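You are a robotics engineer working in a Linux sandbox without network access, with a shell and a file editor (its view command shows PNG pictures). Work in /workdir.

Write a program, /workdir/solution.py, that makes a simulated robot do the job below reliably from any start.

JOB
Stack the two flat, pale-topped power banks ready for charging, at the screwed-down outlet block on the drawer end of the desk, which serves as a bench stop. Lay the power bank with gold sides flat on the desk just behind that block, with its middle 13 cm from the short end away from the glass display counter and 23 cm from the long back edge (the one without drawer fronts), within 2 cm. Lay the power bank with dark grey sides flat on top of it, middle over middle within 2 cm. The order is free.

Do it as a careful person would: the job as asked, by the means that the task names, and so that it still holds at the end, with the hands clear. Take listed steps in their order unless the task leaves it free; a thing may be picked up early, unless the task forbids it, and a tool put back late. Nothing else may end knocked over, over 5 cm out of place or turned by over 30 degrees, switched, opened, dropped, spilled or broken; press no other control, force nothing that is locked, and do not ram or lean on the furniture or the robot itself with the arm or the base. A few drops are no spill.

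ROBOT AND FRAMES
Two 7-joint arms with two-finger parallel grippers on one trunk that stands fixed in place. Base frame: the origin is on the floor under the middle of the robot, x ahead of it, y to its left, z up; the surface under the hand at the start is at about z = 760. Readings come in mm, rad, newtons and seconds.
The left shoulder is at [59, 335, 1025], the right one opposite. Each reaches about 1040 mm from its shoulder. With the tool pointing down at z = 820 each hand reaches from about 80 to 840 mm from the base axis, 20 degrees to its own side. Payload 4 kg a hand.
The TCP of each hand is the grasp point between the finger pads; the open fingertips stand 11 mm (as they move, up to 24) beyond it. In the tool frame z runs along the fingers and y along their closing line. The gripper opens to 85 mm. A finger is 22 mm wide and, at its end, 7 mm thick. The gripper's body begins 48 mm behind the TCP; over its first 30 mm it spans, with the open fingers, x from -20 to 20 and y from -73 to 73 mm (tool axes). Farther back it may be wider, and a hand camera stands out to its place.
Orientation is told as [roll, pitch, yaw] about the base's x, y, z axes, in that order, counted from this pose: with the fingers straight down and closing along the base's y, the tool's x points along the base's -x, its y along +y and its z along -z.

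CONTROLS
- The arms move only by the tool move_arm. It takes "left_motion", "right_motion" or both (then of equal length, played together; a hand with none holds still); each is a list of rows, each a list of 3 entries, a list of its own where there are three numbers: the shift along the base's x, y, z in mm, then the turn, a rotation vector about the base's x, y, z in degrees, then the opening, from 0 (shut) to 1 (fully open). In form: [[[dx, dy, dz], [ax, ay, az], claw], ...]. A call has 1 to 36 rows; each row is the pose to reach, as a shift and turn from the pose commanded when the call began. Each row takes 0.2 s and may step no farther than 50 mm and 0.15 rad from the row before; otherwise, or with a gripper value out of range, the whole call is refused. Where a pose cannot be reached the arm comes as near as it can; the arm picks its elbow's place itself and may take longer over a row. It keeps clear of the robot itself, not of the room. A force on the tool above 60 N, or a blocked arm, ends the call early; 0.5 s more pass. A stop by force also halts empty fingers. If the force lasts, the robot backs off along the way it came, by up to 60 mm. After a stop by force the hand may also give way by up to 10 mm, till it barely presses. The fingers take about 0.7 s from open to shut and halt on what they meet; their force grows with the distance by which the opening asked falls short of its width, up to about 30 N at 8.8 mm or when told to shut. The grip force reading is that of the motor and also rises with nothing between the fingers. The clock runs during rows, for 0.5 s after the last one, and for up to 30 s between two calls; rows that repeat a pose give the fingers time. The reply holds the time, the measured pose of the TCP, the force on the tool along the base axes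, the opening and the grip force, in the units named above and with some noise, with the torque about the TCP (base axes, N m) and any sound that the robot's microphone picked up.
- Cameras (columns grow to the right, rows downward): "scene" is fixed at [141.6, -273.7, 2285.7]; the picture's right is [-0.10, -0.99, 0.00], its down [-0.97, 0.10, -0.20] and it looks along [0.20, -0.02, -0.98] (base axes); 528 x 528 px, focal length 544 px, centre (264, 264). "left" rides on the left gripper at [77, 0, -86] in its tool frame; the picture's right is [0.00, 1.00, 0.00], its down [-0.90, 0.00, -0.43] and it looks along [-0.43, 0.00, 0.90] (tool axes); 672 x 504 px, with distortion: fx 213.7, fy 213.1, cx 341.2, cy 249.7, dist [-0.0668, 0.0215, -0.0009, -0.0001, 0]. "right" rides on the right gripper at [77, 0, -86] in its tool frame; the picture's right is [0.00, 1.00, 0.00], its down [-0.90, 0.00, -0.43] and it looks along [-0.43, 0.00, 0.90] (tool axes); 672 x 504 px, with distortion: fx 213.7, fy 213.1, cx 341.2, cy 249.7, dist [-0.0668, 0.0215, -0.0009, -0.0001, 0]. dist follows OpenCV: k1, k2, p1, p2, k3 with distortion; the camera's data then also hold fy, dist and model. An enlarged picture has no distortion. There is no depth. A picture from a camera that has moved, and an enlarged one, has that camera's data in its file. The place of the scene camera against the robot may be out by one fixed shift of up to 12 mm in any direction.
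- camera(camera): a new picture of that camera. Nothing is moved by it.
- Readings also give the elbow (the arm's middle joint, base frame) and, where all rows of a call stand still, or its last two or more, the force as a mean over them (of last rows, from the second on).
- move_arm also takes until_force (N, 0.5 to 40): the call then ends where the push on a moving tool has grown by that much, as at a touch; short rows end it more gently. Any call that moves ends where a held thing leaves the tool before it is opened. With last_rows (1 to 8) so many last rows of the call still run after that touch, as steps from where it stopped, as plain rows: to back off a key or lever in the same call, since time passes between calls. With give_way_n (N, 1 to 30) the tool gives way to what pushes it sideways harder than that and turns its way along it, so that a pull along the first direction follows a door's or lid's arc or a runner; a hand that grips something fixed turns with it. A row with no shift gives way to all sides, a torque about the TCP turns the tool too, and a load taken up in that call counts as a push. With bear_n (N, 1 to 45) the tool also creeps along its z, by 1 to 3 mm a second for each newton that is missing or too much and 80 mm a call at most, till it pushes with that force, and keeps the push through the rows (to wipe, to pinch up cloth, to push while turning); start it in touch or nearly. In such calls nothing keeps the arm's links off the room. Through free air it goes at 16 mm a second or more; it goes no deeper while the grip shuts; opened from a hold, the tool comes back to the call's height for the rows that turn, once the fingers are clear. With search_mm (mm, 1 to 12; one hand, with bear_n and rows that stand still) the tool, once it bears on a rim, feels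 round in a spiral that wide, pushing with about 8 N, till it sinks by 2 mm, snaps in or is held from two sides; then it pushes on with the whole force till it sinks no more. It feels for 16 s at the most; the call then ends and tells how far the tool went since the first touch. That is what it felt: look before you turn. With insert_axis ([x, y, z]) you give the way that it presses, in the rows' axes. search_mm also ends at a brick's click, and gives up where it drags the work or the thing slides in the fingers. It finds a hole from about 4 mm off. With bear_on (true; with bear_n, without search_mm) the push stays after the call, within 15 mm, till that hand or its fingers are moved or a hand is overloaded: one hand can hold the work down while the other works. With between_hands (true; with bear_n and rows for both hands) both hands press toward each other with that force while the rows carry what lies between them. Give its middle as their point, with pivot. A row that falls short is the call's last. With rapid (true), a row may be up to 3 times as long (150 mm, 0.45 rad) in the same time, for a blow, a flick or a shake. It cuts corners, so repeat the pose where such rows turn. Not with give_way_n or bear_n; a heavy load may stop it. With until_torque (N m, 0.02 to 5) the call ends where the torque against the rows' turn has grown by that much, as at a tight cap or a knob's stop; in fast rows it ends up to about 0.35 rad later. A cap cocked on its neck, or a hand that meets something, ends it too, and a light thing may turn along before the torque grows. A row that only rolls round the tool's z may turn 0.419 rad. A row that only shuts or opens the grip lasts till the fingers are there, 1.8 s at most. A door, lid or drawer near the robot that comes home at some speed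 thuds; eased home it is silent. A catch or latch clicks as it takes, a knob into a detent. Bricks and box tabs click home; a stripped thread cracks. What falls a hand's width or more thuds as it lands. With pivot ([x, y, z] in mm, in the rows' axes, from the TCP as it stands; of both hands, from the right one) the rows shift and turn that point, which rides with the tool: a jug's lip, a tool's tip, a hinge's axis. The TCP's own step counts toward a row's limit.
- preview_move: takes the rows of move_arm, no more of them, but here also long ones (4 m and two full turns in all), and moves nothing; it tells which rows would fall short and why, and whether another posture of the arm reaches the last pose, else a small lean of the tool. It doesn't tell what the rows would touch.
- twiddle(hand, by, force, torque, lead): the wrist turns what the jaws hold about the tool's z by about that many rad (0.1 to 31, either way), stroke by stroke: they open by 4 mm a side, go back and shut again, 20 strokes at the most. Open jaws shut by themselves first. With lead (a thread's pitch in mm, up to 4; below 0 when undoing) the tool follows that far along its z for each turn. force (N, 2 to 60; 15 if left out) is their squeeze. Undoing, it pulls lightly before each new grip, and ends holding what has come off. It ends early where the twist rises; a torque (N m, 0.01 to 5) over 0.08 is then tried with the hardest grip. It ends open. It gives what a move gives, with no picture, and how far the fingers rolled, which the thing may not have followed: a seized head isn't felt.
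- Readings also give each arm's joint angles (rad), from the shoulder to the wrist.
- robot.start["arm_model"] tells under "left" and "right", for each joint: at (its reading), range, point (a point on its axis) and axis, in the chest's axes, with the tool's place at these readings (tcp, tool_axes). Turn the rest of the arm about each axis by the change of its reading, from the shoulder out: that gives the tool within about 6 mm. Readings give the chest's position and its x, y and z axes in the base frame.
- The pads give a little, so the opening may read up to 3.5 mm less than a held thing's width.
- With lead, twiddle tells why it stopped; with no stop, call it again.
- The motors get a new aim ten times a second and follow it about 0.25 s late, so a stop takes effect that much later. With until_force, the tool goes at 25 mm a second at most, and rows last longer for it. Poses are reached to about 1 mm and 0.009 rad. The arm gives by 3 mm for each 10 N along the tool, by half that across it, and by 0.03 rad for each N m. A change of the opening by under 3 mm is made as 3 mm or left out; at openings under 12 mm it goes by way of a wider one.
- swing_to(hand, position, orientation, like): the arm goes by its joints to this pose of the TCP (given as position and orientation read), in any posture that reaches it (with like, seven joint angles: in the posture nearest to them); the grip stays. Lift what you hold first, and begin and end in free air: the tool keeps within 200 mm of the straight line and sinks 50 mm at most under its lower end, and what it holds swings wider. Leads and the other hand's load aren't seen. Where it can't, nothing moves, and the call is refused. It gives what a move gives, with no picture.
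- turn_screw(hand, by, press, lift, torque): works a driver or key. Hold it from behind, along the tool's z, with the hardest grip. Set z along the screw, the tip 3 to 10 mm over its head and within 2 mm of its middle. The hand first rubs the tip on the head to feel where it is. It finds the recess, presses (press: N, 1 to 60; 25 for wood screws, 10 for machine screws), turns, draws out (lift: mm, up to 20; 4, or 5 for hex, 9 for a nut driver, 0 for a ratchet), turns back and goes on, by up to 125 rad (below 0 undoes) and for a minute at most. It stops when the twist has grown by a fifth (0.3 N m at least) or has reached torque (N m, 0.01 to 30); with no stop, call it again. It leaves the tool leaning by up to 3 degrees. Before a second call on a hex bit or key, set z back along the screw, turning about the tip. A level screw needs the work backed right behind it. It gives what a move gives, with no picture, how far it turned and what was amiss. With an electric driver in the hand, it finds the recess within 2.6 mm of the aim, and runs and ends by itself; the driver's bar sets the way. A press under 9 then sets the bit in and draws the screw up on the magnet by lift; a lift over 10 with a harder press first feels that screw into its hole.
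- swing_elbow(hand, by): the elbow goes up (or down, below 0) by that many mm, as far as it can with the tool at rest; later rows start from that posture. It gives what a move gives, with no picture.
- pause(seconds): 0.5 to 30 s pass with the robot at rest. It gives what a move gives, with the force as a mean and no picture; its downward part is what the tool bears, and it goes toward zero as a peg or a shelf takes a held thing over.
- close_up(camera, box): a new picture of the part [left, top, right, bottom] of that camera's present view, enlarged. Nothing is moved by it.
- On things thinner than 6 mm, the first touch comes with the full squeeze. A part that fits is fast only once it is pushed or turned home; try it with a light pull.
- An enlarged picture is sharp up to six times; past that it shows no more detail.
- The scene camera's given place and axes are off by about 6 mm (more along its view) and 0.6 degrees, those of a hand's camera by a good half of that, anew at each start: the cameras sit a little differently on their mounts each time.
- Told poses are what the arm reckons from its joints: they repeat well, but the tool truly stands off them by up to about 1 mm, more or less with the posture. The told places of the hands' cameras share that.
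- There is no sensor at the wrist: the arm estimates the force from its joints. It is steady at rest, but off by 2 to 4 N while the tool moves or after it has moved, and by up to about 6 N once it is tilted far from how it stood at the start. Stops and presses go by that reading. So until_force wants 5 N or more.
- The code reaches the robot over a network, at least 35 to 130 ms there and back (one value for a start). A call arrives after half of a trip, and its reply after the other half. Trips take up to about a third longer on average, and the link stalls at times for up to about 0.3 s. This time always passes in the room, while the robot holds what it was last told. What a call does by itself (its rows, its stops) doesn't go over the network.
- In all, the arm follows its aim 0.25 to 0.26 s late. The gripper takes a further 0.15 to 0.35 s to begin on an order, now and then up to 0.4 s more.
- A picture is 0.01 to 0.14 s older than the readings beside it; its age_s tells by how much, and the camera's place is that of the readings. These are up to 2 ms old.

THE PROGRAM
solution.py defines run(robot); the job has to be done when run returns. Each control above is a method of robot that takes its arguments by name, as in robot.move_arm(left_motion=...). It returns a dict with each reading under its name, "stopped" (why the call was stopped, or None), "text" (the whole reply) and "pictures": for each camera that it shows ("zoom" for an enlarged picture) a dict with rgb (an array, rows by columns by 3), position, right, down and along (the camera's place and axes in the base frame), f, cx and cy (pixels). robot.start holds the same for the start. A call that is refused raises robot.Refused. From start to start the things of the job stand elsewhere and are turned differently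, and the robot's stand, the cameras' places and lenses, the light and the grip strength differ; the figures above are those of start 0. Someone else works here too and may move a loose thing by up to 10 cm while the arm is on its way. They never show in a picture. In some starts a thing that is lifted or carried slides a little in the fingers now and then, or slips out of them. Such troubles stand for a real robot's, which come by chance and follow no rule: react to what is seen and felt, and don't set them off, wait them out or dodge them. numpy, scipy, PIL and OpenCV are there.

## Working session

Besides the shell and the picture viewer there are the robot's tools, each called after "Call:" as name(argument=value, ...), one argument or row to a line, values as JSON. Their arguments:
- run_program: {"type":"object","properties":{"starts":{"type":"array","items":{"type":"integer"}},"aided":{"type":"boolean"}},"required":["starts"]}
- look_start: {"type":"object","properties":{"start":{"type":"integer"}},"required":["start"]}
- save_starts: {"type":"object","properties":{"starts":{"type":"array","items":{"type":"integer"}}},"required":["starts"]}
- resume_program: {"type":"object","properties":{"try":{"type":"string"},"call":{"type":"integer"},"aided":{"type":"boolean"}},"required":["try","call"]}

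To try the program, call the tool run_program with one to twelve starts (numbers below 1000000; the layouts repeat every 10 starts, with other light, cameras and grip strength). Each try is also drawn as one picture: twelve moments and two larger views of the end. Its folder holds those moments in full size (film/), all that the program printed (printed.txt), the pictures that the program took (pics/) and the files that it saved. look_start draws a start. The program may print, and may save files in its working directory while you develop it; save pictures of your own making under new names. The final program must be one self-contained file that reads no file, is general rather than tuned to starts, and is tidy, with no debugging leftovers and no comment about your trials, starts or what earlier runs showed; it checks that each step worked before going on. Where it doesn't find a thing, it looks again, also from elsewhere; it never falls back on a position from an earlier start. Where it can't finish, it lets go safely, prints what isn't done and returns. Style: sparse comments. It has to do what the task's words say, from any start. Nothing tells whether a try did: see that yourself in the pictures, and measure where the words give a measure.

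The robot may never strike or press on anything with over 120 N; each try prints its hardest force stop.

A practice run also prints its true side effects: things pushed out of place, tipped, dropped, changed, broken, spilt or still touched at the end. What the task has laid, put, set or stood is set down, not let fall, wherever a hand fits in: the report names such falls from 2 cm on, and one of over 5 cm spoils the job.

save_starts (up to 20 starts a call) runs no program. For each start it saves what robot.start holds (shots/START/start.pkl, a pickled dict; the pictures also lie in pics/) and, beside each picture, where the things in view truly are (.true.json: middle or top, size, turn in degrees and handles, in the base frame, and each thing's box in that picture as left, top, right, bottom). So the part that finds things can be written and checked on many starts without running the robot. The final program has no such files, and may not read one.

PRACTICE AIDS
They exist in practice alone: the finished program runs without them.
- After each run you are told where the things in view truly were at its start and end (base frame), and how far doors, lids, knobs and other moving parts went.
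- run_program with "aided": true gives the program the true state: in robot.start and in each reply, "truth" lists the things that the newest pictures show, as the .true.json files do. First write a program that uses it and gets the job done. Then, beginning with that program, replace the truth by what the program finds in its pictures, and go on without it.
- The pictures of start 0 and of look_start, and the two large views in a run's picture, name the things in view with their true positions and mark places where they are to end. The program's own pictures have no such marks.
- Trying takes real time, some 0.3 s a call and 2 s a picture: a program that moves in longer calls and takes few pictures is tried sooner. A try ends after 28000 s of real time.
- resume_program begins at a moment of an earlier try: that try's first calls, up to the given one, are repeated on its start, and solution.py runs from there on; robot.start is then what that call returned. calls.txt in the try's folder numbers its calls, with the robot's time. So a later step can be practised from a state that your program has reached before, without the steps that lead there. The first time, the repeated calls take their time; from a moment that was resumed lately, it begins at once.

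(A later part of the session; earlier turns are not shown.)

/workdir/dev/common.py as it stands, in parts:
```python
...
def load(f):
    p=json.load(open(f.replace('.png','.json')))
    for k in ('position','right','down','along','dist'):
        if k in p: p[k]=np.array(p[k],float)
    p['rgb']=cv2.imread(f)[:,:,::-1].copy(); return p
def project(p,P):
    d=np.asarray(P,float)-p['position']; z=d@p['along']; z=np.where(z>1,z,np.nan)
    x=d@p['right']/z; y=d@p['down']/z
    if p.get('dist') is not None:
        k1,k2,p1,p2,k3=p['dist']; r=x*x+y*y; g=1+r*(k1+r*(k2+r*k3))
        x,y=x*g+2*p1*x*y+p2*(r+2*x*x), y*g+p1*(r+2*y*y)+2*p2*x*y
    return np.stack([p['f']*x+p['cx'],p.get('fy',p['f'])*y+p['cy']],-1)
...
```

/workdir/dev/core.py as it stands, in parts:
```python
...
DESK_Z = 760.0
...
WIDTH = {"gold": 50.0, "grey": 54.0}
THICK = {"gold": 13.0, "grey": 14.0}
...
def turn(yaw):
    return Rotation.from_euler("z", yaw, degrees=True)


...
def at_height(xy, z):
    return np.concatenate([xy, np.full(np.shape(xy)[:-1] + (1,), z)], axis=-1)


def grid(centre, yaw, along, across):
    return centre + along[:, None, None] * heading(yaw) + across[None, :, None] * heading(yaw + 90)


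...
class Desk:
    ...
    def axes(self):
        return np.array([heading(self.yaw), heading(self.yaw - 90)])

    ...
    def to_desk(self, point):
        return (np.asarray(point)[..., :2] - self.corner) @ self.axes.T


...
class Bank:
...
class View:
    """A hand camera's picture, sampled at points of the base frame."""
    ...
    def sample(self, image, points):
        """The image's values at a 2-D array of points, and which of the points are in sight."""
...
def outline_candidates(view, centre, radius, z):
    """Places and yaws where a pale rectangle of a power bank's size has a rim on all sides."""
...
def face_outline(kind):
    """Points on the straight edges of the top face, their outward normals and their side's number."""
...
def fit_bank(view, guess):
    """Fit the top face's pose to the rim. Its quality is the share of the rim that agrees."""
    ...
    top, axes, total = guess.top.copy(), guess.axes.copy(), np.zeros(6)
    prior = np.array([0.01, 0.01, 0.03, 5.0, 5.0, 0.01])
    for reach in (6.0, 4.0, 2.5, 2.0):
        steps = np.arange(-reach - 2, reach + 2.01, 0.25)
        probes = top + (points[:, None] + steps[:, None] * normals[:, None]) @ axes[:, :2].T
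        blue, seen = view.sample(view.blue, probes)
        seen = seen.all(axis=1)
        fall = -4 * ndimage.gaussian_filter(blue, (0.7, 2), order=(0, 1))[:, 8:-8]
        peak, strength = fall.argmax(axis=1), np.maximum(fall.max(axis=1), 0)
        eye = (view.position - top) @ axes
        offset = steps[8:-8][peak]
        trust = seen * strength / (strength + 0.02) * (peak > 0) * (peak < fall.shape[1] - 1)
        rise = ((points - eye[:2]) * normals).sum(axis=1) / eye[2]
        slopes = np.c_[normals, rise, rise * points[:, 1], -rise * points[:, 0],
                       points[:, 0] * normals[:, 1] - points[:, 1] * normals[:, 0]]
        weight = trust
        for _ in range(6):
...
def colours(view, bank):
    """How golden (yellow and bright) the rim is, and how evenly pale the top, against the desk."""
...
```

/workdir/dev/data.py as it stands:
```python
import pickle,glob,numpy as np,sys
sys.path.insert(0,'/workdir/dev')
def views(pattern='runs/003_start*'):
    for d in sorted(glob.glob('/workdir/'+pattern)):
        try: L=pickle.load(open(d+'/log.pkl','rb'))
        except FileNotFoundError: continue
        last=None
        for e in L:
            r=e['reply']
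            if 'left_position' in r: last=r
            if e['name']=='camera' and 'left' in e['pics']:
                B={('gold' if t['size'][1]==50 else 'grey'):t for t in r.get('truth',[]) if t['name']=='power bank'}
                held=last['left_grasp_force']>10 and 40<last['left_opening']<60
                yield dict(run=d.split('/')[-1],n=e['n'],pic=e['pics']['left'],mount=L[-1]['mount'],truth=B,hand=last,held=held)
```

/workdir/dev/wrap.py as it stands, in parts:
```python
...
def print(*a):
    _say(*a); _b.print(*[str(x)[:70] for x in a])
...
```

```bash
cd /workdir; sed -n '/SABOTAGE/,$p' runs/007_start8/trace.txt | grep -v -E 'offset' | cut -c1-140 | sed -n '1,8p;22,82p'; echo; echo; grep -B3 'fell short' runs/007_start6/trace.txt | cut -c1-140
```

```text
SABOTAGE DONE
  #54 t=88.0 l [225.0, 131.0, 904.9] yaw 90 F[-0.6, 1.0, 1.4] o=84.8 g=0.0 
> survey
  #55 t=91.3 l [189.0, 299.0, 1009.8] yaw 0 F[-0.8, 0.7, 0.8] o=84.8 g=0.1 
  #56 camera {'gold': ([225.0, 153.0, 766.0], 90, 0), 'grey': ([226.0, 130.0, 780.0], 91, 0)}
     found {'grey': ([224.5, 132.7], 90.0, 'raised 15.5 tilt 1.6 q 0.97')}
  #57 t=94.8 l [76.0, 131.0, 905.3] yaw -0 F[-0.8, 0.8, 0.9] o=84.8 g=0.2 
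  #58 t=96.5 l [75.0, 129.0, 854.7] yaw -0 F[-0.3, 0.5, 0.2] o=84.8 g=0.1 
  #68 t=111.5 l [224.0, 130.0, 794.4] yaw 90 F[-2.4, 0.4, -0.9] o=63.5 g=0.0 
  #69 t=113.5 l [225.0, 131.0, 795.5] yaw 91 F[-0.4, 1.2, 0.6] o=53.5 g=35.9 
> carry left grey 
  #70 t=114.5 l [225.0, 131.0, 813.9] yaw 91 F[-0.5, -0.9, 0.4] o=53.5 g=36.6 
  #71 camera {'gold': ([225.0, 153.0, 766.0], 90, 0), 'grey': ([225.0, 129.0, 799.0], 91, 0)}
  #72 t=116.5 l [152.0, 161.0, 814.3] yaw 90 F[1.0, 0.2, 1.0] o=0.0 g=16.6 stopped in row 6 (left hand): the held thing left the tool; the c
Looking again: stopped in row 6 (left hand): the held thing left the tool; the commanded pose is now the measured one.
  #73 t=117.5 l [152.0, 161.0, 814.3] yaw 90 F[0.9, 0.1, 1.2] o=0.0 g=27.9 
  #74 t=118.8 l [152.0, 161.0, 860.1] yaw 90 F[-1.2, 0.7, -0.1] o=0.0 g=27.8 
  #75 t=119.8 l [152.0, 161.0, 905.7] yaw 90 F[-0.6, -0.4, 0.4] o=0.0 g=28.1 
  #76 t=121.6 l [151.0, 161.0, 904.5] yaw 90 F[-0.9, 0.3, 0.5] o=85.2 g=0.1 
> survey
  #77 t=124.7 l [191.0, 300.0, 1009.2] yaw 0 F[-0.4, 1.2, 0.8] o=85.2 g=0.1 
  #78 camera {'gold': ([225.0, 153.0, 766.0], 90, 0), 'grey': ([170.0, 147.0, 767.0], 88, 0)}
     found {'grey': ([167.9, 156.4], 88.1, 'raised 18.8 tilt 6.0 q 0.99')}
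> pick left grey
  #79 t=128.9 l [167.0, 156.0, 906.2] yaw 88 F[0.3, -0.3, 1.1] o=85.2 g=0.1 
  #80 camera {'gold': ([225.0, 153.0, 766.0], 90, 0), 'grey': ([170.0, 147.0, 767.0], 88, 0)}
     found {'grey': ([224.6, 151.9], 91.9, 'raised -6.3 tilt 10.0 q 1.00')}
  #81 t=130.4 l [224.0, 152.0, 904.1] yaw 92 F[-0.3, 0.0, 0.2] o=85.2 g=0.0 
  #82 camera {'gold': ([225.0, 153.0, 766.0], 90, 0), 'grey': ([170.0, 147.0, 767.0], 88, 0)}
     found {'grey': ([170.4, 147.6], 87.5, 'raised 0.8 tilt 0.2 q 1.00')}
  #83 t=131.7 l [170.0, 147.0, 904.8] yaw 88 F[0.4, -0.1, 0.5] o=85.2 g=0.1 
  #84 camera {'gold': ([225.0, 153.0, 766.0], 90, 0), 'grey': ([170.0, 147.0, 767.0], 88, 0)}
     found {'grey': ([224.5, 152.7], 91.6, 'raised -5.0 tilt 10.2 q 1.00')}
  #85 t=132.9 l [225.0, 153.0, 905.3] yaw 92 F[-0.5, 0.7, 0.6] o=85.2 g=0.2 
  #86 camera {'gold': ([225.0, 153.0, 766.0], 90, 0), 'grey': ([170.0, 147.0, 767.0], 88, 0)}
     found {'grey': ([170.3, 147.4], 87.6, 'raised 0.8 tilt 0.1 q 1.00')}
  #87 t=134.2 l [170.0, 147.0, 904.8] yaw 87 F[0.1, 0.6, 0.5] o=85.2 g=0.0 
  #88 camera {'gold': ([225.0, 153.0, 766.0], 90, 0), 'grey': ([170.0, 147.0, 767.0], 88, 0)}
     found {'grey': ([170.1, 147.8], 87.6, 'raised 1.1 tilt 0.5 q 1.00')}
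  #89 t=136.0 l [170.0, 147.0, 905.2] yaw 88 F[0.1, 0.8, 0.0] o=76.5 g=0.1 
  #90 t=139.8 l [170.0, 147.0, 830.2] yaw 88 F[-0.3, 0.6, 1.6] o=76.5 g=0.0 
  #91 camera {'gold': ([225.0, 153.0, 766.0], 90, 0), 'grey': ([170.0, 147.0, 767.0], 88, 0)}
     found {'grey': ([170.1, 147.4], 87.6, 'raised 1.2 tilt 0.9 q 0.97'), 'gold': ([225.3, 152.2], 91.6, 'raised -2.3 tilt 5.0 q 1.00')}
  #92 t=142.0 l [170.0, 147.0, 803.9] yaw 87 F[-0.4, 1.2, 0.8] o=76.5 g=0.0 
  #93 t=144.7 l [170.0, 147.0, 786.3] yaw 88 F[-0.6, -0.4, 2.2] o=76.5 g=0.2 stopped in row 11 (left hand): the force on the tool changed by
Looking again: a finger met something beside the grey bank.
  #94 t=146.1 l [170.0, 147.0, 830.4] yaw 88 F[0.9, 1.2, 0.0] o=76.5 g=0.1 
  #95 t=147.0 l [169.0, 147.0, 905.2] yaw 88 F[-0.1, 1.4, 1.0] o=76.5 g=0.0 
  #96 t=148.4 l [169.0, 147.0, 905.1] yaw 88 F[-0.1, 1.3, 1.3] o=85.2 g=0.0 
> survey
  #97 t=151.5 l [190.0, 300.0, 1009.2] yaw -0 F[0.2, 0.9, 0.1] o=85.2 g=0.1 
  #98 camera {'gold': ([225.0, 153.0, 766.0], 90, 0), 'grey': ([170.0, 147.0, 767.0], 88, 0)}
     found {'grey': ([167.6, 157.3], 88.2, 'raised 19.7 tilt 6.5 q 0.96')}
> drag left grey 
  #99 t=155.1 l [168.0, 157.0, 904.7] yaw 0 F[0.4, -0.6, 0.8] o=85.2 g=0.0 
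  #100 t=157.8 l [168.0, 157.0, 905.5] yaw 0 F[0.4, -0.5, 0.6] o=0.0 g=28.0 
  #101 t=165.6 l [167.0, 156.0, 817.5] yaw -0 F[0.1, -0.4, 1.2] o=0.0 g=28.4 
  #102 t=166.7 l [168.0, 156.0, 809.9] yaw -0 F[-0.2, -1.2, 1.9] o=0.0 g=28.1 
Looking again: the grey bank was not felt.
  #103 t=167.7 l [168.0, 156.0, 810.0] yaw 0 F[-0.2, -1.2, 1.9] o=0.0 g=28.4 
  #104 t=169.0 l [167.0, 156.0, 854.8] yaw -0 F[-0.6, 1.3, -0.2] o=0.0 g=28.4 
  #105 t=170.2 l [168.0, 156.0, 905.7] yaw 0 F[0.4, 0.6, 0.1] o=0.0 g=28.1 
  #106 t=172.1 l [168.0, 156.0, 905.5] yaw 0 F[0.3, 0.7, 0.2] o=85.2 g=0.2 
> survey
  #107 t=173.7 l [190.0, 300.0, 1009.5] yaw 0 F[-0.6, 0.0, 0.5] o=85.2 g=0.0 
  #108 camera {'gold': ([225.0, 153.0, 766.0], 90, 0), 'grey': ([170.0, 147.0, 767.0], 88, 0)}
     found {'grey': ([167.7, 156.2], 87.9, 'raised 16.8 tilt 5.6 q 1.00')}
> pick left grey
  #109 t=178.1 l [168.0, 156.0, 905.6] yaw 88 F[-0.9, -0.1, 0.4] o=85.2 g=0.1 


  #83 camera {'gold': ([114.0, 402.0, 766.0], 91, 0), 'grey': ([112.0, 503.0, 767.0], 90, 0)}
     found {}
  #84 t=153.1 l [256.0, 391.0, 1056.6] yaw 4 F[0.6, -0.9, 0.2] o=84.8 g=0.2 
Looking again: the left hand fell short of its place.
--
  #92 camera {'gold': ([114.0, 402.0, 766.0], 91, 0), 'grey': ([112.0, 503.0, 767.0], 90, 0)}
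     found {}
  #93 t=170.5 l [254.0, 391.0, 1056.1] yaw 5 F[0.6, 0.2, 0.8] o=84.8 g=0.1 
Looking again: the left hand fell short of its place.
```

```bash
cd /workdir; sed -n '/SABOTAGE/,$p' runs/007_start6/trace.txt | grep -E 'camera|found|Looking|^>' | cut -c1-170 | head -40; cat > /tmp/m3.py <<'E'
import sys; sys.path.insert(0,'/workdir/dev')
from data import views; import cv2,numpy as np; from common import project
want=[(a.split(':')[0],int(a.split(':')[1])) for a in sys.argv[1:]]
ims={}
for r in set(w[0] for w in want):
  for v in views('runs/'+r):
    if (v['run'],v['n']) in want:
        p={k:(np.array(x,float) if k in('position','right','down','along','dist') else x) for k,x in v['pic'].items()}
        c=project(p,np.mean([t['centre'] for t in v['truth'].values()],0)).astype(int)
        im=cv2.copyMakeBorder(np.ascontiguousarray(v['pic']['rgb']),110,110,110,110,0)[c[1]+20:c[1]+200,c[0]:c[0]+220]
        ims[v['run'],v['n']]=cv2.resize(im,None,fx=2,fy=2,interpolation=cv2.INTER_CUBIC)
ims=[ims[w] for w in want]
while len(ims)%3: ims.append(ims[0]*0)
cv2.imwrite('/tmp/m1.png',np.vstack([np.hstack(ims[i:i+3]) for i in range(0,len(ims),3)])[:,:,::-1])
E
python3 /tmp/m3.py 007_start8:78 007_start8:80 007_start8:82 007_start6:77 007_start6:79 007_start6:83
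```

```text
> survey
  #77 camera {'gold': ([114.0, 402.0, 766.0], 91, 0), 'grey': ([112.0, 503.0, 767.0], 90, 0)}
     found {'grey': ([112.9, 503.2], 90.3, 'raised -0.5 tilt 2.2 q 1.00')}
  #79 camera {'gold': ([114.0, 402.0, 766.0], 91, 0), 'grey': ([112.0, 503.0, 767.0], 90, 0)}
     found {'grey': ([111.8, 502.6], 90.2, 'raised 3.3 tilt 4.6 q 1.00')}
  #81 camera {'gold': ([114.0, 402.0, 766.0], 91, 0), 'grey': ([112.0, 503.0, 767.0], 90, 0)}
     found {'grey': ([113.4, 505.8], 90.2, 'raised -1.9 tilt 1.7 q 1.00')}
  #83 camera {'gold': ([114.0, 402.0, 766.0], 91, 0), 'grey': ([112.0, 503.0, 767.0], 90, 0)}
     found {}
Looking again: the left hand fell short of its place.
> survey
  #86 camera {'gold': ([114.0, 402.0, 766.0], 91, 0), 'grey': ([112.0, 503.0, 767.0], 90, 0)}
     found {'grey': ([112.7, 503.0], 90.6, 'raised -0.1 tilt 1.9 q 1.00')}
  #88 camera {'gold': ([114.0, 402.0, 766.0], 91, 0), 'grey': ([112.0, 503.0, 767.0], 90, 0)}
     found {'grey': ([111.3, 502.7], 90.2, 'raised 1.4 tilt 5.6 q 1.00')}
  #90 camera {'gold': ([114.0, 402.0, 766.0], 91, 0), 'grey': ([112.0, 503.0, 767.0], 90, 0)}
     found {'grey': ([113.5, 503.4], 89.8, 'raised -0.3 tilt 1.5 q 1.00')}
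  #92 camera {'gold': ([114.0, 402.0, 766.0], 91, 0), 'grey': ([112.0, 503.0, 767.0], 90, 0)}
     found {}
Looking again: the left hand fell short of its place.
> survey
  #95 camera {'gold': ([114.0, 402.0, 766.0], 91, 0), 'grey': ([112.0, 503.0, 767.0], 90, 0)}
     found {'grey': ([113.0, 504.1], 90.4, 'raised -1.6 tilt 2.4 q 1.00')}
  #97 camera {'gold': ([114.0, 402.0, 766.0], 91, 0), 'grey': ([112.0, 503.0, 767.0], 90, 0)}
     found {'grey': ([111.8, 502.5], 90.4, 'raised 3.6 tilt 6.2 q 1.00')}
> pick left grey
  #99 camera {'gold': ([114.0, 402.0, 766.0], 91, 0), 'grey': ([112.0, 503.0, 767.0], 90, 0)}
     found {'grey': ([112.2, 502.8], 90.3, 'raised 0.3 tilt 2.7 q 1.00'), 'gold': ([114.2, 404.4], 91.8, 'raised 3.8 tilt 1.7 q 0.97')}
  #102 camera {'gold': ([114.0, 402.0, 766.0], 91, 0), 'grey': ([112.0, 503.0, 767.0], 90, 0)}
     found {'grey': ([111.8, 502.4], 90.1, 'raised 0.7 tilt 1.6 q 1.00'), 'gold': ([114.0, 403.6], 91.7, 'raised 2.2 tilt 0.3 q 0.88')}
> carry left grey 
  #108 camera {'gold': ([114.0, 402.0, 766.0], 91, 0), 'grey': ([112.0, 503.0, 800.0], 90, 0)}
  #110 camera {'gold': ([114.0, 402.0, 766.0], 91, 0), 'grey': ([112.0, 272.0, 800.0], 90, 0)}
> set_down 
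> survey
  #117 camera {'gold': ([114.0, 402.0, 766.0], 91, 0), 'grey': ([112.0, 273.0, 767.0], 90, 0)}
     found {'grey': ([113.2, 272.4], 90.4, 'raised 0.7 tilt 2.1 q 1.00'), 'gold': ([114.8, 401.9], 91.9, 'raised -2.3 tilt 2.8 q 1.00')}
> pick left gold
  #119 camera {'gold': ([114.0, 402.0, 766.0], 91, 0), 'grey': ([112.0, 273.0, 767.0], 90, 0)}
     found {'gold': ([113.7, 401.4], 91.5, 'raised -0.3 tilt 2.4 q 1.00'), 'grey': ([112.5, 272.1], 90.2, 'raised -0.7 tilt 2.0 q 0.97')}
```

View /tmp/m1.png

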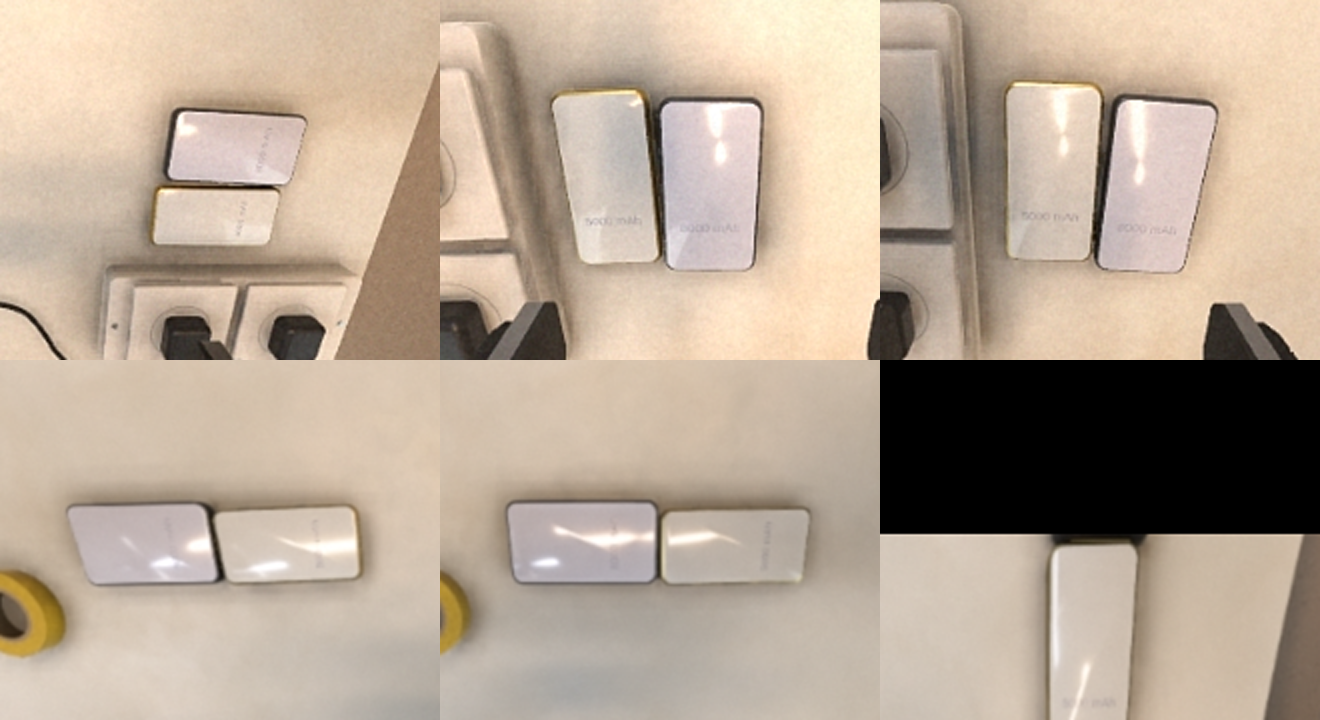

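```bash
cd /workdir; cat > dev/set.py <<'E'
import sys,pickle,glob; sys.path.insert(0,'/workdir/dev')
import numpy as np, core
from core import *
def cases(pats=('runs/00[5-9]_start*','runs/01*_start*')):
    for d in sorted(sum([glob.glob('/workdir/'+p) for p in pats],[])):
        try: L=pickle.load(open(d+'/log.pkl','rb'))
        except FileNotFoundError: continue
        last=None; seen=set()
        for e in L:
            r=e['reply']
            if 'left_position' in r: last=r
            if e['name']=='camera' and 'left' in e['pics'] and e['desk'] and r.get('truth'):
                B={('gold' if t['size'][1]==50 else 'grey'):t for t in r['truth'] if t['name']=='power bank'}
                if last['left_grasp_force']>10 and 40<last['left_opening']<60: continue
                p=np.array(last['left_position'])
                if 845<p[2]<865: continue
                key=(tuple((p/6).round()),str([(np.array(t['centre'])/3).round() for t in B.values()]))
                if key in seen: continue
                seen.add(key)
                yield dict(run=d.split('/')[-1],n=e['n'],view=View(e['pics']['left'],e['mount']),desk=Desk(*e['desk']),truth=B,p=p)
E
cat > /tmp/d1.py <<'E'
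import sys; sys.path.insert(0,'/workdir/dev')
from set import *; from common import project
for c in cases(('runs/007_start8',)):
    if c['n'] not in (78,80): continue
    v=c['view']; print(c['n'],c['truth'])
    pic=dict(v.picture); pic['position']=v.position; pic['right'],pic['down'],pic['along']=v.axes.T; pic['dist']=np.array(pic['dist'])
    im=cv2.resize(np.ascontiguousarray(v.picture['rgb']),None,fx=8,fy=8,interpolation=cv2.INTER_CUBIC)
    for xy,yaw in outline_candidates(v,np.array(c['truth']['grey']['centre'][:2]),130,DESK_Z+18):
        for k in WIDTH:
            b=fit_bank(v,Bank(k,at_height(xy,DESK_Z+18),turn(yaw).as_matrix()))
            print('  ',c['desk'].to_desk(xy).round(),yaw,k,c['desk'].to_desk(b.xy).round(1),'r %.1f t %.1f q %.2f'%(b.raised,b.tilt,b.quality),np.round(colours(v,b),2))
            if k=='grey' and b.quality>.9:
                for q in project(pic,b.top+face_outline(k)[0]@b.axes[:,:2].T): cv2.circle(im,tuple((q*8).astype(int)),2,(255,0,0),-1)
    if c['n']==78:
        q=(project(pic,c['truth']['grey']['centre'])*8).astype(int); cv2.imwrite('/tmp/m1.png',im[q[1]-250:q[1]+500,q[0]-450:q[0]+400,::-1])
E
python3 /tmp/d1.py
```

```text
78 {'gold': {'name': 'power bank', 'centre': [530.0, 75.0, 766.0], 'size': [100.0, 50.0, 13.0], 'yaw': 87.0, 'tilt': 0, 'foot_top_z': [760.0, 773.0]}, 'grey': {'name': 'power bank', 'centre': [476.0, 83.0, 767.0], 'size': [100.0, 54.0, 14.0], 'yaw': 85.0, 'tilt': 0, 'foot_top_z': [760.0, 774.0]}}
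   [223. 156.] 87 gold [224.2 153.3] r -0.1 t 3.6 q 1.00 [0.51 1.07]
   [223. 156.] 87 grey [228.1 147.3] r -14.3 t 8.1 q 1.00 [0.51 1.08]
   [169. 150.] 87 gold [164.6 165.4] r 38.9 t 11.7 q 0.97 [0.31 0.98]
   [169. 150.] 87 grey [167.8 156.5] r 18.9 t 6.0 q 0.99 [0.33 0.99]
   [194. 175.] 174 gold [188.1 185.5] r 29.8 t 7.4 q 0.50 [0.6  0.37]
   [194. 175.] 174 grey [188.  184.2] r 28.8 t 7.6 q 0.50 [0.59 0.34]
   [195. 127.] 171 gold [190.4 140. ] r 25.9 t 6.0 q 0.50 [0.65 0.43]
   [195. 127.] 171 grey [190.6 140.2] r 23.6 t 7.8 q 0.52 [0.63 0.39]
   [195. 152.] 0 gold [191.5 160.6] r 18.5 t 3.8 q 0.47 [0.61 0.19]
   [195. 152.] 0 grey [191.7 160.8] r 16.4 t 8.6 q 0.49 [0.59 0.29]
   [245. 178.] 0 gold [248.6 177.9] r 3.4 t 4.9 q 0.31 [0.76 0.56]
   [245. 178.] 0 grey [253.5 171.9] r -14.3 t 7.2 q 0.40 [0.74 0.56]
   [170. 177.] 87 gold [162.7 197.7] r 47.1 t 9.0 q 0.54 [0.46 0.38]
   [170. 177.] 87 grey [166.2 187.1] r 25.8 t 8.2 q 0.48 [0.47 0.33]
   [210.  43.] 174 gold [206.5  57.2] r 24.1 t 7.8 q 0.36 [1. 1.]
   [210.  43.] 174 grey [208.   52.7] r 17.1 t 5.3 q 0.40 [0.99 1.01]
80 {'gold': {'name': 'power bank', 'centre': [530.0, 75.0, 766.0], 'size': [100.0, 50.0, 13.0], 'yaw': 87.0, 'tilt': 0, 'foot_top_z': [760.0, 773.0]}, 'grey': {'name': 'power bank', 'centre': [476.0, 83.0, 767.0], 'size': [100.0, 54.0, 14.0], 'yaw': 85.0, 'tilt': 0, 'foot_top_z': [760.0, 774.0]}}
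   [223. 155.] 87 gold [224.2 153.1] r -1.1 t 3.0 q 1.00 [0.61 0.97]
   [223. 155.] 87 grey [224.6 151.9] r -6.4 t 10.0 q 1.00 [0.6  0.98]
   [169. 148.] 84 gold [169.5 152.3] r 16.5 t 8.3 q 1.00 [0.33 0.91]
   [169. 148.] 84 grey [169.7 147.4] r 1.1 t 0.6 q 0.96 [0.33 0.93]
   [292. 170.] 90 gold [299.4 167.1] r -7.1 t 2.1 q 0.63 [0.7  0.93]
   [292. 170.] 90 grey [299.  167.1] r -9.0 t 3.1 q 0.58 [0.69 0.93]
   [195. 172.] 171 gold [192.8 180.2] r 27.2 t 14.9 q 0.56 [0.79 0.21]
   [195. 172.] 171 grey [192.6 178.6] r 27.7 t 15.4 q 0.58 [0.77 0.2 ]
   [195. 127.] 171 gold [194.8 133.3] r 15.6 t 8.0 q 0.47 [0.61 0.45]
   [195. 127.] 171 grey [194.5 135.5] r 15.6 t 8.4 q 0.53 [0.61 0.43]
   [290. 187.] 87 gold [287.6 188. ] r 9.9 t 2.1 q 0.44 [0.89 0.96]
   [290. 187.] 87 grey [285.8 188.1] r 11.6 t 11.5 q 0.42 [0.82 0.95]
   [195. 156.] 171 gold [193.7 161.1] r 18.2 t 8.9 q 0.52 [0.62 0.28]
   [195. 156.] 171 grey [193.5 161.5] r 16.9 t 11.8 q 0.47 [0.65 0.27]
   [251. 176.] 177 gold [246.8 178. ] r 14.9 t 10.2 q 0.50 [0.68 0.56]
   [251. 176.] 177 grey [248.  177.9] r 10.7 t 5.9 q 0.46 [0.65 0.56]
```

View /tmp/m1.png

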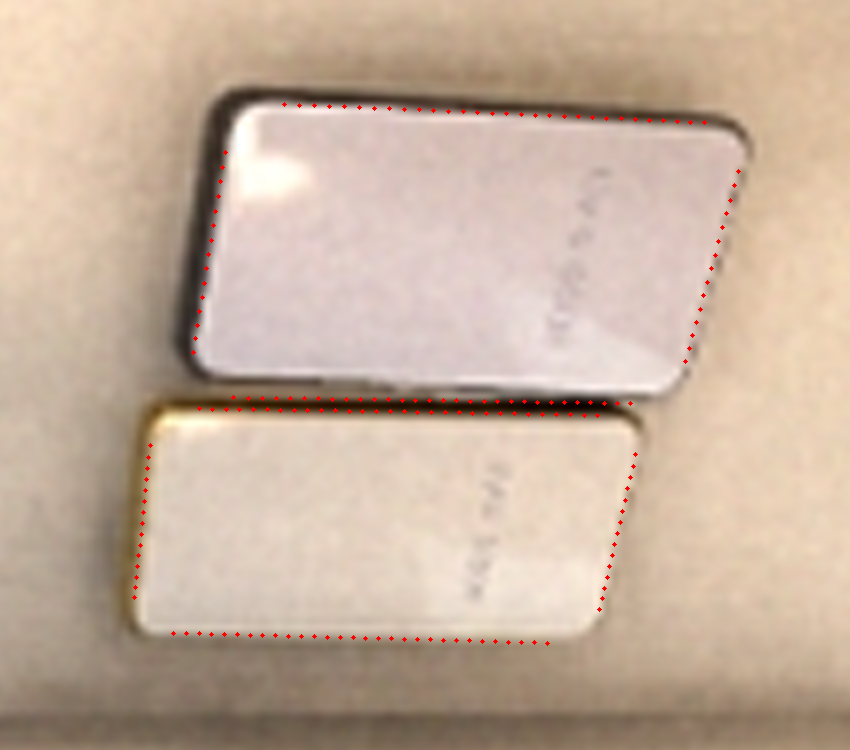

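```bash
cd /workdir; cat > /tmp/d2.py <<'E'
import sys; sys.path.insert(0,'/workdir/dev')
from set import *
import pickle
F={'gold':[],'grey':[]}; names='y90 r15 r50 ymean tint y75 r30'.split()
C=[]
for c in cases():
    view=c['view']; T=c['truth']
    for k,t in T.items():
        ctr=np.array(t['centre']); o=T.get('grey' if k=='gold' else 'gold')
        dist=np.linalg.norm(ctr[:2]-o['centre'][:2]) if o else 999
        if dist<100 and o['centre'][2]>ctr[2]+3: continue
        if np.linalg.norm(ctr[:2]-c['p'][:2])>(330 if c['p'][2]>950 else 100): continue
        if t['tilt']>2: continue
        bank=fit_bank(view,Bank(k,at_height(ctr[:2],t['foot_top_z'][1]),turn(t['yaw']).as_matrix()))
        if bank.quality<0.75: continue
        points, normals, side = face_outline(bank.kind)
        steps = np.arange(0, 20, 0.5)
        rgb, seen = view.sample(view.rgb, bank.top + (points[:, None] + steps[:, None] * normals[:, None]) @ bank.axes[:, :2].T)
        inner = grid(np.zeros(2), 0, np.linspace(-42, 42, 29), np.linspace(-18, 18, 13))
        face, fs = view.sample(view.rgb, bank.top + inner @ bank.axes[:, :2].T)
        seen=seen.all(1)
        if seen.sum()<10: continue
        desk = np.median(rgb[seen, -8:], axis=(0, 1))
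        band = rgb[seen, :10] / np.maximum(desk, 1)
        rim = band[np.arange(len(band)), band[..., 2].argmin(axis=1)]
        yellow = (rim[:, :2].mean(axis=1) - rim[:, 2]) / np.maximum(1 - rim[:, 2], 0.3)
        f=face[fs]/desk; tint=np.median(f[:,2]/f[:,1])-1
        F[k].append((np.percentile(yellow,90),np.percentile(rim[:,0],15),np.median(rim[:,0]),yellow.mean(),tint,np.percentile(yellow,75),np.percentile(rim[:,0],30),dist<110 and abs(o['centre'][2]-ctr[2])<3, dist<60 and ctr[2]>775))
pickle.dump(F,open('/tmp/F.pkl','wb'))
print(names)
for k in F:
    a=np.array(F[k],float); print(k,len(a)); print(np.percentile(a[:,:7],[0,2,10,50,90,98,100],axis=0).round(2)); print(' touching',(a[:,7]>0).sum()); print(np.percentile(a[a[:,7]>0,:7],[0,50,100],axis=0).round(2))
E
python3 /tmp/d2.py
```

```text
['y90', 'r15', 'r50', 'ymean', 'tint', 'y75', 'r30']
gold 156
[[ 0.2   0.16  0.54  0.06 -0.03  0.13  0.26]
 [ 0.23  0.21  0.58  0.11  0.03  0.15  0.3 ]
 [ 0.26  0.47  0.64  0.13  0.04  0.19  0.55]
 [ 0.33  0.63  0.69  0.19  0.05  0.27  0.66]
 [ 0.42  0.68  0.74  0.24  0.07  0.33  0.71]
 [ 0.48  0.71  0.75  0.3   0.09  0.41  0.73]
 [ 0.66  0.71  0.79  0.34  0.11  0.47  0.73]]
 touching 26
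[[ 0.22  0.16  0.54  0.13 -0.03  0.16  0.26]
 [ 0.35  0.29  0.67  0.19  0.04  0.22  0.58]
 [ 0.66  0.69  0.79  0.34  0.06  0.47  0.73]]
grey 181
[[-0.05  0.14  0.29 -0.16  0.1  -0.07  0.19]
 [-0.04  0.19  0.33 -0.11  0.1  -0.05  0.24]
 [ 0.    0.26  0.39 -0.09  0.11 -0.03  0.29]
 [ 0.04  0.33  0.52 -0.05  0.13  0.02  0.37]
 [ 0.13  0.43  0.6   0.02  0.16  0.07  0.51]
 [ 0.18  0.52  0.62  0.07  0.18  0.11  0.59]
 [ 0.2   0.59  0.67  0.07  0.19  0.15  0.6 ]]
 touching 30
[[-0.04  0.14  0.29 -0.12  0.1  -0.06  0.19]
 [ 0.08  0.3   0.42 -0.02  0.13  0.04  0.35]
 [ 0.18  0.51  0.62  0.07  0.16  0.15  0.55]]
```

```bash
cd /workdir; python3 - <<'E'
import pickle,numpy as np,itertools
F=pickle.load(open('/tmp/F.pkl','rb')); G,Y=(np.array(F[k],float) for k in('gold','grey'))
out=[]
for yc in (0,3,5):
  for w in (0,.3,.5,.7,1):
    for t in (0,1,2,3,4):
      g,y=(A[:,yc]+w*A[:,2]-t*A[:,4] for A in (G,Y))
      out.append(((g.min()-y.max())/(g.std()+y.std())*2,yc,w,t,g.min(),y.max(),(g.mean()-y.mean())/(g.std()+y.std())*2))
for o in sorted(out)[::-1][:10]: print('gap %.1f ycol %d w %.1f tint %d gold min %.2f grey max %.2f d %.1f'%o)
E
cat > /tmp/d3.py <<'E'
import sys,inspect; sys.path.insert(0,'/workdir/dev')
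from set import *
import collections
src=inspect.getsource(core.fit_bank)
old="peak, strength = fall.argmax(axis=1), np.maximum(fall.max(axis=1), 0)"
def variant(new):
    ns=dict(core.__dict__); exec(src.replace(old,new),ns); return ns['fit_bank']
V={'max':core.fit_bank,
 'lin':variant("w = fall * np.exp(2*ndimage.gaussian_filter(blue, (0.7, 2))[:, 8:-8]); peak = w.argmax(axis=1); strength = np.maximum(fall[np.arange(len(peak)), peak], 0)"),
 'first25':variant("top_ = (fall >= ndimage.maximum_filter1d(fall, 3, axis=1)) & (fall >= np.minimum(0.05, fall.max(axis=1, keepdims=True))); peak = top_.argmax(axis=1); strength = np.maximum(fall[np.arange(len(peak)), peak], 0)"),
 'first8':variant("top_ = (fall >= ndimage.maximum_filter1d(fall, 3, axis=1)) & (fall >= np.minimum(0.08, fall.max(axis=1, keepdims=True))); peak = top_.argmax(axis=1); strength = np.maximum(fall[np.arange(len(peak)), peak], 0)"),
}
R=collections.defaultdict(list)
for c in cases():
    view=c['view']; T=c['truth']
    for k,t in T.items():
        ctr=np.array(t['centre']); o=T.get('grey' if k=='gold' else 'gold')
        dist=np.linalg.norm(ctr[:2]-o['centre'][:2]) if o else 999
        if dist<100 and o['centre'][2]>ctr[2]+3: continue
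        if np.linalg.norm(ctr[:2]-c['p'][:2])>(250 if c['p'][2]>950 else 60): continue
        C=outline_candidates(view,ctr[:2],25,DESK_Z+18)
        cls=('near' if dist<110 else 'alone', 'far' if c['p'][2]>950 else 'hover')
        for name,f in V.items():
            B=[f(view,Bank(k,at_height(xy,DESK_Z+18),turn(yaw).as_matrix())) for xy,yaw in C]
            if not B: R[cls,name].append((0,99,99,99)); continue
            b=max(B,key=lambda b:b.quality)
            R[cls,name].append((b.quality,abs(b.top[2]-ctr[2]-THICK[k]/2),abs(b.tilt-t['tilt']),np.linalg.norm(b.xy-ctr[:2])))
for k in sorted(R):
    a=np.array(R[k]); print(k,len(a),'q<.88: %d'%(a[:,0]<.88).sum(),'dz',np.percentile(a[:,1],[50,90,100]).round(1),'tilt',np.percentile(a[:,2],[50,90,100]).round(1),'xy',np.percentile(a[:,3],[50,90,100]).round(1))
E
python3 /tmp/d3.py
```

```text
gap 2.4 ycol 3 w 0.5 tint 2 gold min 0.28 grey max 0.11 d 7.2
gap 2.3 ycol 3 w 0.7 tint 2 gold min 0.41 grey max 0.24 d 7.1
gap 2.3 ycol 3 w 0.3 tint 2 gold min 0.14 grey max -0.01 d 7.0
gap 2.3 ycol 0 w 1.0 tint 3 gold min 0.66 grey max 0.41 d 6.7
gap 2.3 ycol 0 w 0.7 tint 3 gold min 0.47 grey max 0.25 d 6.9
gap 2.2 ycol 3 w 0.5 tint 3 gold min 0.20 grey max 0.01 d 6.9
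gap 2.2 ycol 0 w 1.0 tint 4 gold min 0.58 grey max 0.32 d 6.8
gap 2.2 ycol 3 w 0.3 tint 3 gold min 0.07 grey max -0.11 d 6.8
gap 2.2 ycol 0 w 0.7 tint 4 gold min 0.39 grey max 0.15 d 6.9
gap 2.1 ycol 3 w 0.7 tint 3 gold min 0.33 grey max 0.14 d 6.9
(('alone', 'far'), 'first25') 132 q<.88: 0 dz [1.1 2.9 6.7] tilt [1.3 3.6 6.2] xy [1.1 2.3 5.6]
(('alone', 'far'), 'first8') 132 q<.88: 0 dz [1.1 2.8 6.7] tilt [1.3 3.6 6.2] xy [1.  2.3 5.6]
(('alone', 'far'), 'lin') 132 q<.88: 1 dz [ 5.1  7.4 12.2] tilt [1.8 5.3 9.6] xy [2.5 4.5 7.6]
(('alone', 'far'), 'max') 132 q<.88: 0 dz [1.1 2.8 6.9] tilt [1.3 3.6 6.2] xy [1.  2.3 5.6]
(('alone', 'hover'), 'first25') 123 q<.88: 9 dz [1.1 2.4 7.4] tilt [ 1.2  2.5 16.3] xy [ 0.9  1.6 21.4]
(('alone', 'hover'), 'first8') 123 q<.88: 6 dz [1.  2.3 5.1] tilt [1.2 2.5 4.4] xy [ 0.9  1.6 21.4]
(('alone', 'hover'), 'lin') 123 q<.88: 0 dz [2.8 4.7 5.4] tilt [1.9 3.7 5.7] xy [ 1.2  2.1 20.4]
(('alone', 'hover'), 'max') 123 q<.88: 0 dz [1.1 2.3 5.1] tilt [1.3 2.5 4.4] xy [ 0.9  1.5 21.4]
(('near', 'far'), 'first25') 49 q<.88: 1 dz [1.8 4.3 7.1] tilt [1.6 2.8 5.9] xy [1.4 2.9 4.7]
(('near', 'far'), 'first8') 49 q<.88: 1 dz [1.8 4.3 7.1] tilt [1.6 2.8 6. ] xy [1.4 2.9 4.7]
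(('near', 'far'), 'lin') 49 q<.88: 1 dz [ 5.6  9.1 13.8] tilt [1.7 3.9 6.6] xy [2.7 4.9 7.9]
(('near', 'far'), 'max') 49 q<.88: 2 dz [ 2.3  6.6 31.3] tilt [1.7 4.8 9.6] xy [ 1.6  4.3 15.9]
(('near', 'hover'), 'first25') 37 q<.88: 3 dz [1.  1.7 2. ] tilt [1.1 2.9 4.9] xy [0.8 1.3 1.7]
(('near', 'hover'), 'first8') 37 q<.88: 1 dz [1.  1.8 2. ] tilt [1.1 2.9 5.2] xy [0.8 1.3 1.7]
(('near', 'hover'), 'lin') 37 q<.88: 0 dz [2.8 4.  5. ] tilt [1.7 3.5 4.5] xy [1.5 2.2 2.8]
(('near', 'hover'), 'max') 37 q<.88: 0 dz [1.1 1.8 2. ] tilt [1.3 2.8 5.2] xy [0.9 1.3 1.7]
```

```bash
cd /workdir; python3 - <<'E'
s=open('/tmp/d3.py').read()
a,b=s.index("V={'max'"),s.index("R=collections")
s=s[:a]+'''V={
 'f8w':variant("top_ = (fall >= ndimage.maximum_filter1d(fall, 3, axis=1)) & (fall >= np.minimum(0.08 if reach > 3 else 9, fall.max(axis=1, keepdims=True))); peak = top_.argmax(axis=1); strength = np.maximum(fall[np.arange(len(peak)), peak], 0)"),
 'linw':variant("w = fall * np.exp((2 if reach > 3 else 0)*ndimage.gaussian_filter(blue, (0.7, 2))[:, 8:-8]); peak = w.argmax(axis=1); strength = np.maximum(fall[np.arange(len(peak)), peak], 0)"),
 'lin1w':variant("w = fall * np.exp((1 if reach > 3 else 0)*blue[:, 8:-8]); peak = w.argmax(axis=1); strength = np.maximum(fall.max(axis=1), 0)"),
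}
'''+s[b:]
open('/tmp/d3.py','w').write(s)
E
python3 /tmp/d3.py
cat > /tmp/mv.py <<'E'
import sys,pickle,glob,numpy as np
for d in sorted(glob.glob(sys.argv[1])):
    L=pickle.load(open(d+'/log.pkl','rb')); prev={}; last=None; touched=False; hist=[]
    for e in L:
        r=e['reply']
        if 'left_position' in r:
            last=r
            if min(r['left_position'][2],r['right_position'][2])<800 and (r['left_grasp_force']>10 or r['right_grasp_force']>10): touched=True
            if 800<r['left_position'][2]<820 and r['left_grasp_force']>10: touched=True
        if e['name']=='camera':
            for t in r.get('truth',[]):
                if 'centre' not in t or 'cord' in t['name']: continue
                k=t['name']+str(t.get('size',[0,0])[1]); c=np.array(t['centre'])
                if k in prev and not touched and 5<np.linalg.norm(c-prev[k][0]) and prev[k][2]>=hist[-1] and t['name'] in('power bank','insulating tape'):
                    print(d[5:],e['n'],'t',last['clock'],k,'by',c-prev[k][0],'hand before',(np.array(prev[k][1])-prev[k][0]).round(),'now',(np.array(last['left_position'])-prev[k][0]).round())
                prev[k]=(c,last['left_position'],e['n'])
            touched=False; hist.append(e['n'])
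E
python3 /tmp/mv.py 'runs/00[3567]*'
```

```text
(('alone', 'far'), 'f8w') 132 q<.88: 0 dz [1.1 2.8 6.7] tilt [1.3 3.6 6.2] xy [1.  2.3 5.6]
(('alone', 'far'), 'lin1w') 132 q<.88: 0 dz [1.1 3.  6.4] tilt [1.3 3.5 6.6] xy [1.1 2.3 5.6]
(('alone', 'far'), 'linw') 132 q<.88: 0 dz [1.1 2.9 7.4] tilt [1.3 3.6 6.2] xy [1.  2.4 6.1]
(('alone', 'hover'), 'f8w') 123 q<.88: 0 dz [1.  2.3 5.1] tilt [1.2 2.5 4.4] xy [ 0.9  1.5 21.4]
(('alone', 'hover'), 'lin1w') 123 q<.88: 0 dz [1.  2.4 5.2] tilt [1.3 2.5 4.4] xy [ 0.9  1.6 21.4]
(('alone', 'hover'), 'linw') 123 q<.88: 0 dz [1.  2.3 5.1] tilt [1.3 2.6 4.3] xy [ 0.9  1.5 21.4]
(('near', 'far'), 'f8w') 49 q<.88: 3 dz [1.8 4.9 7.4] tilt [1.6 2.9 6. ] xy [1.4 3.7 4.7]
(('near', 'far'), 'lin1w') 49 q<.88: 3 dz [ 1.8  5.4 18.7] tilt [1.6 3.4 6.2] xy [1.7 3.6 9.8]
(('near', 'far'), 'linw') 49 q<.88: 4 dz [1.8 4.7 7.7] tilt [1.6 3.  6.2] xy [1.5 3.3 4.6]
(('near', 'hover'), 'f8w') 37 q<.88: 0 dz [1.1 1.9 2. ] tilt [1.1 2.8 5.2] xy [0.9 1.3 1.7]
(('near', 'hover'), 'lin1w') 37 q<.88: 0 dz [0.9 1.7 1.9] tilt [1.2 2.8 5.3] xy [0.8 1.3 1.7]
(('near', 'hover'), 'linw') 37 q<.88: 0 dz [1.  1.7 1.8] tilt [1.2 2.7 5. ] xy [0.9 1.3 1.7]
003_start0 38 t 54.1 power bank54.0 by [22. 33.  0.] hand before [  2.  -1. 137.] now [-2.  0. 64.]
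003_start0 40 t 55.0 power bank54.0 by [16. 25.  0.] hand before [-24. -33.  64.] now [-16. -19.  63.]
003_start6 15 t 23.5 power bank50.0 by [-29. -46.   1.] hand before [  1.   1. 140.] now [ 1. -1. 63.]
003_start6 19 t 30.1 power bank50.0 by [-15. -25.  -1.] hand before [30. 45. 62.] now [ 75.  31. 243.]
003_start6 61 t 92.2 power bank54.0 by [ 53. 202. -24.] hand before [ 1.  3. 13.] now [ 24. 176. 219.]
003_start8 15 t 23.0 power bank50.0 by [ 45. -22.   0.] hand before [  1.  -1. 140.] now [ 0. -2. 64.]
003_start8 19 t 29.2 power bank50.0 by [18. -9.  0.] hand before [-45.  20.  64.] now [105.  25. 244.]
003_start8 51 t 78.2 power bank50.0 by [ 5.  2. -1.] hand before [-0. -1. 14.] now [ 86.  31. 242.]
003_start8 73 t 107.3 power bank50.0 by [  1.   1. -23.] hand before [-1.  1. 18.] now [  1.   1. 116.]
003_start9 41 t 62.0 power bank50.0 by [-21. -51.   0.] hand before [ 1.  0. 64.] now [ 10. -94. 244.]
003_start9 82 t 119.6 power bank50.0 by [ -1.  36. -27.] hand before [-0. -1. 17.] now [ 26. -41. 216.]
005_start0 17 t 26.9 power bank50.0 by [-58.  21.   0.] hand before [ -1.   0. 139.] now [ 0. -1. 64.]
005_start9 16 t 28.4 power bank50.0 by [13. 55.  0.] hand before [ -0.   1. 139.] now [-0. -1. 64.]
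006_start1 70 t 122.1 power bank54.0 by [-22.  84.   0.] hand before [  1.   2. 138.] now [ 1.  1. 62.]
006_start2 19 t 31.5 power bank50.0 by [ 11. -84.   0.] hand before [ -1.   0. 139.] now [-0. -0. 64.]
006_start3 19 t 29.8 power bank50.0 by [-20. -64.   0.] hand before [ -1.  -1. 139.] now [ 0. -1. 63.]
006_start5 39 t 67.1 power bank54.0 by [ 47. -34.   0.] hand before [-30. 369. 234.] now [-29. 370. 234.]
007_start0 38 t 63.9 power bank50.0 by [ 43. -44.   0.] hand before [ -2.   0. 138.] now [ 0. -2. 64.]
007_start6 16 t 26.4 power bank54.0 by [ 20. -59.   0.] hand before [  1.   1. 138.] now [ 1.  1. 62.]
007_start6 20 t 32.0 power bank54.0 by [ 2. -5.  0.] hand before [-19.  60.  62.] now [  6. 238. 243.]
007_start6 34 t 56.0 power bank54.0 by [-23.   0.  -6.] hand before [-49. 448. 199.] now [-49. 448. 199.]
007_start6 36 t 58.0 power bank54.0 by [-72.  51.  -3.] hand before [-26. 448. 205.] now [-26. 448. 205.]
007_start9 48 t 73.2 power bank50.0 by [-13. 164. -33.] hand before [ 1. -1. 16.] now [-14. 162.  15.]
```

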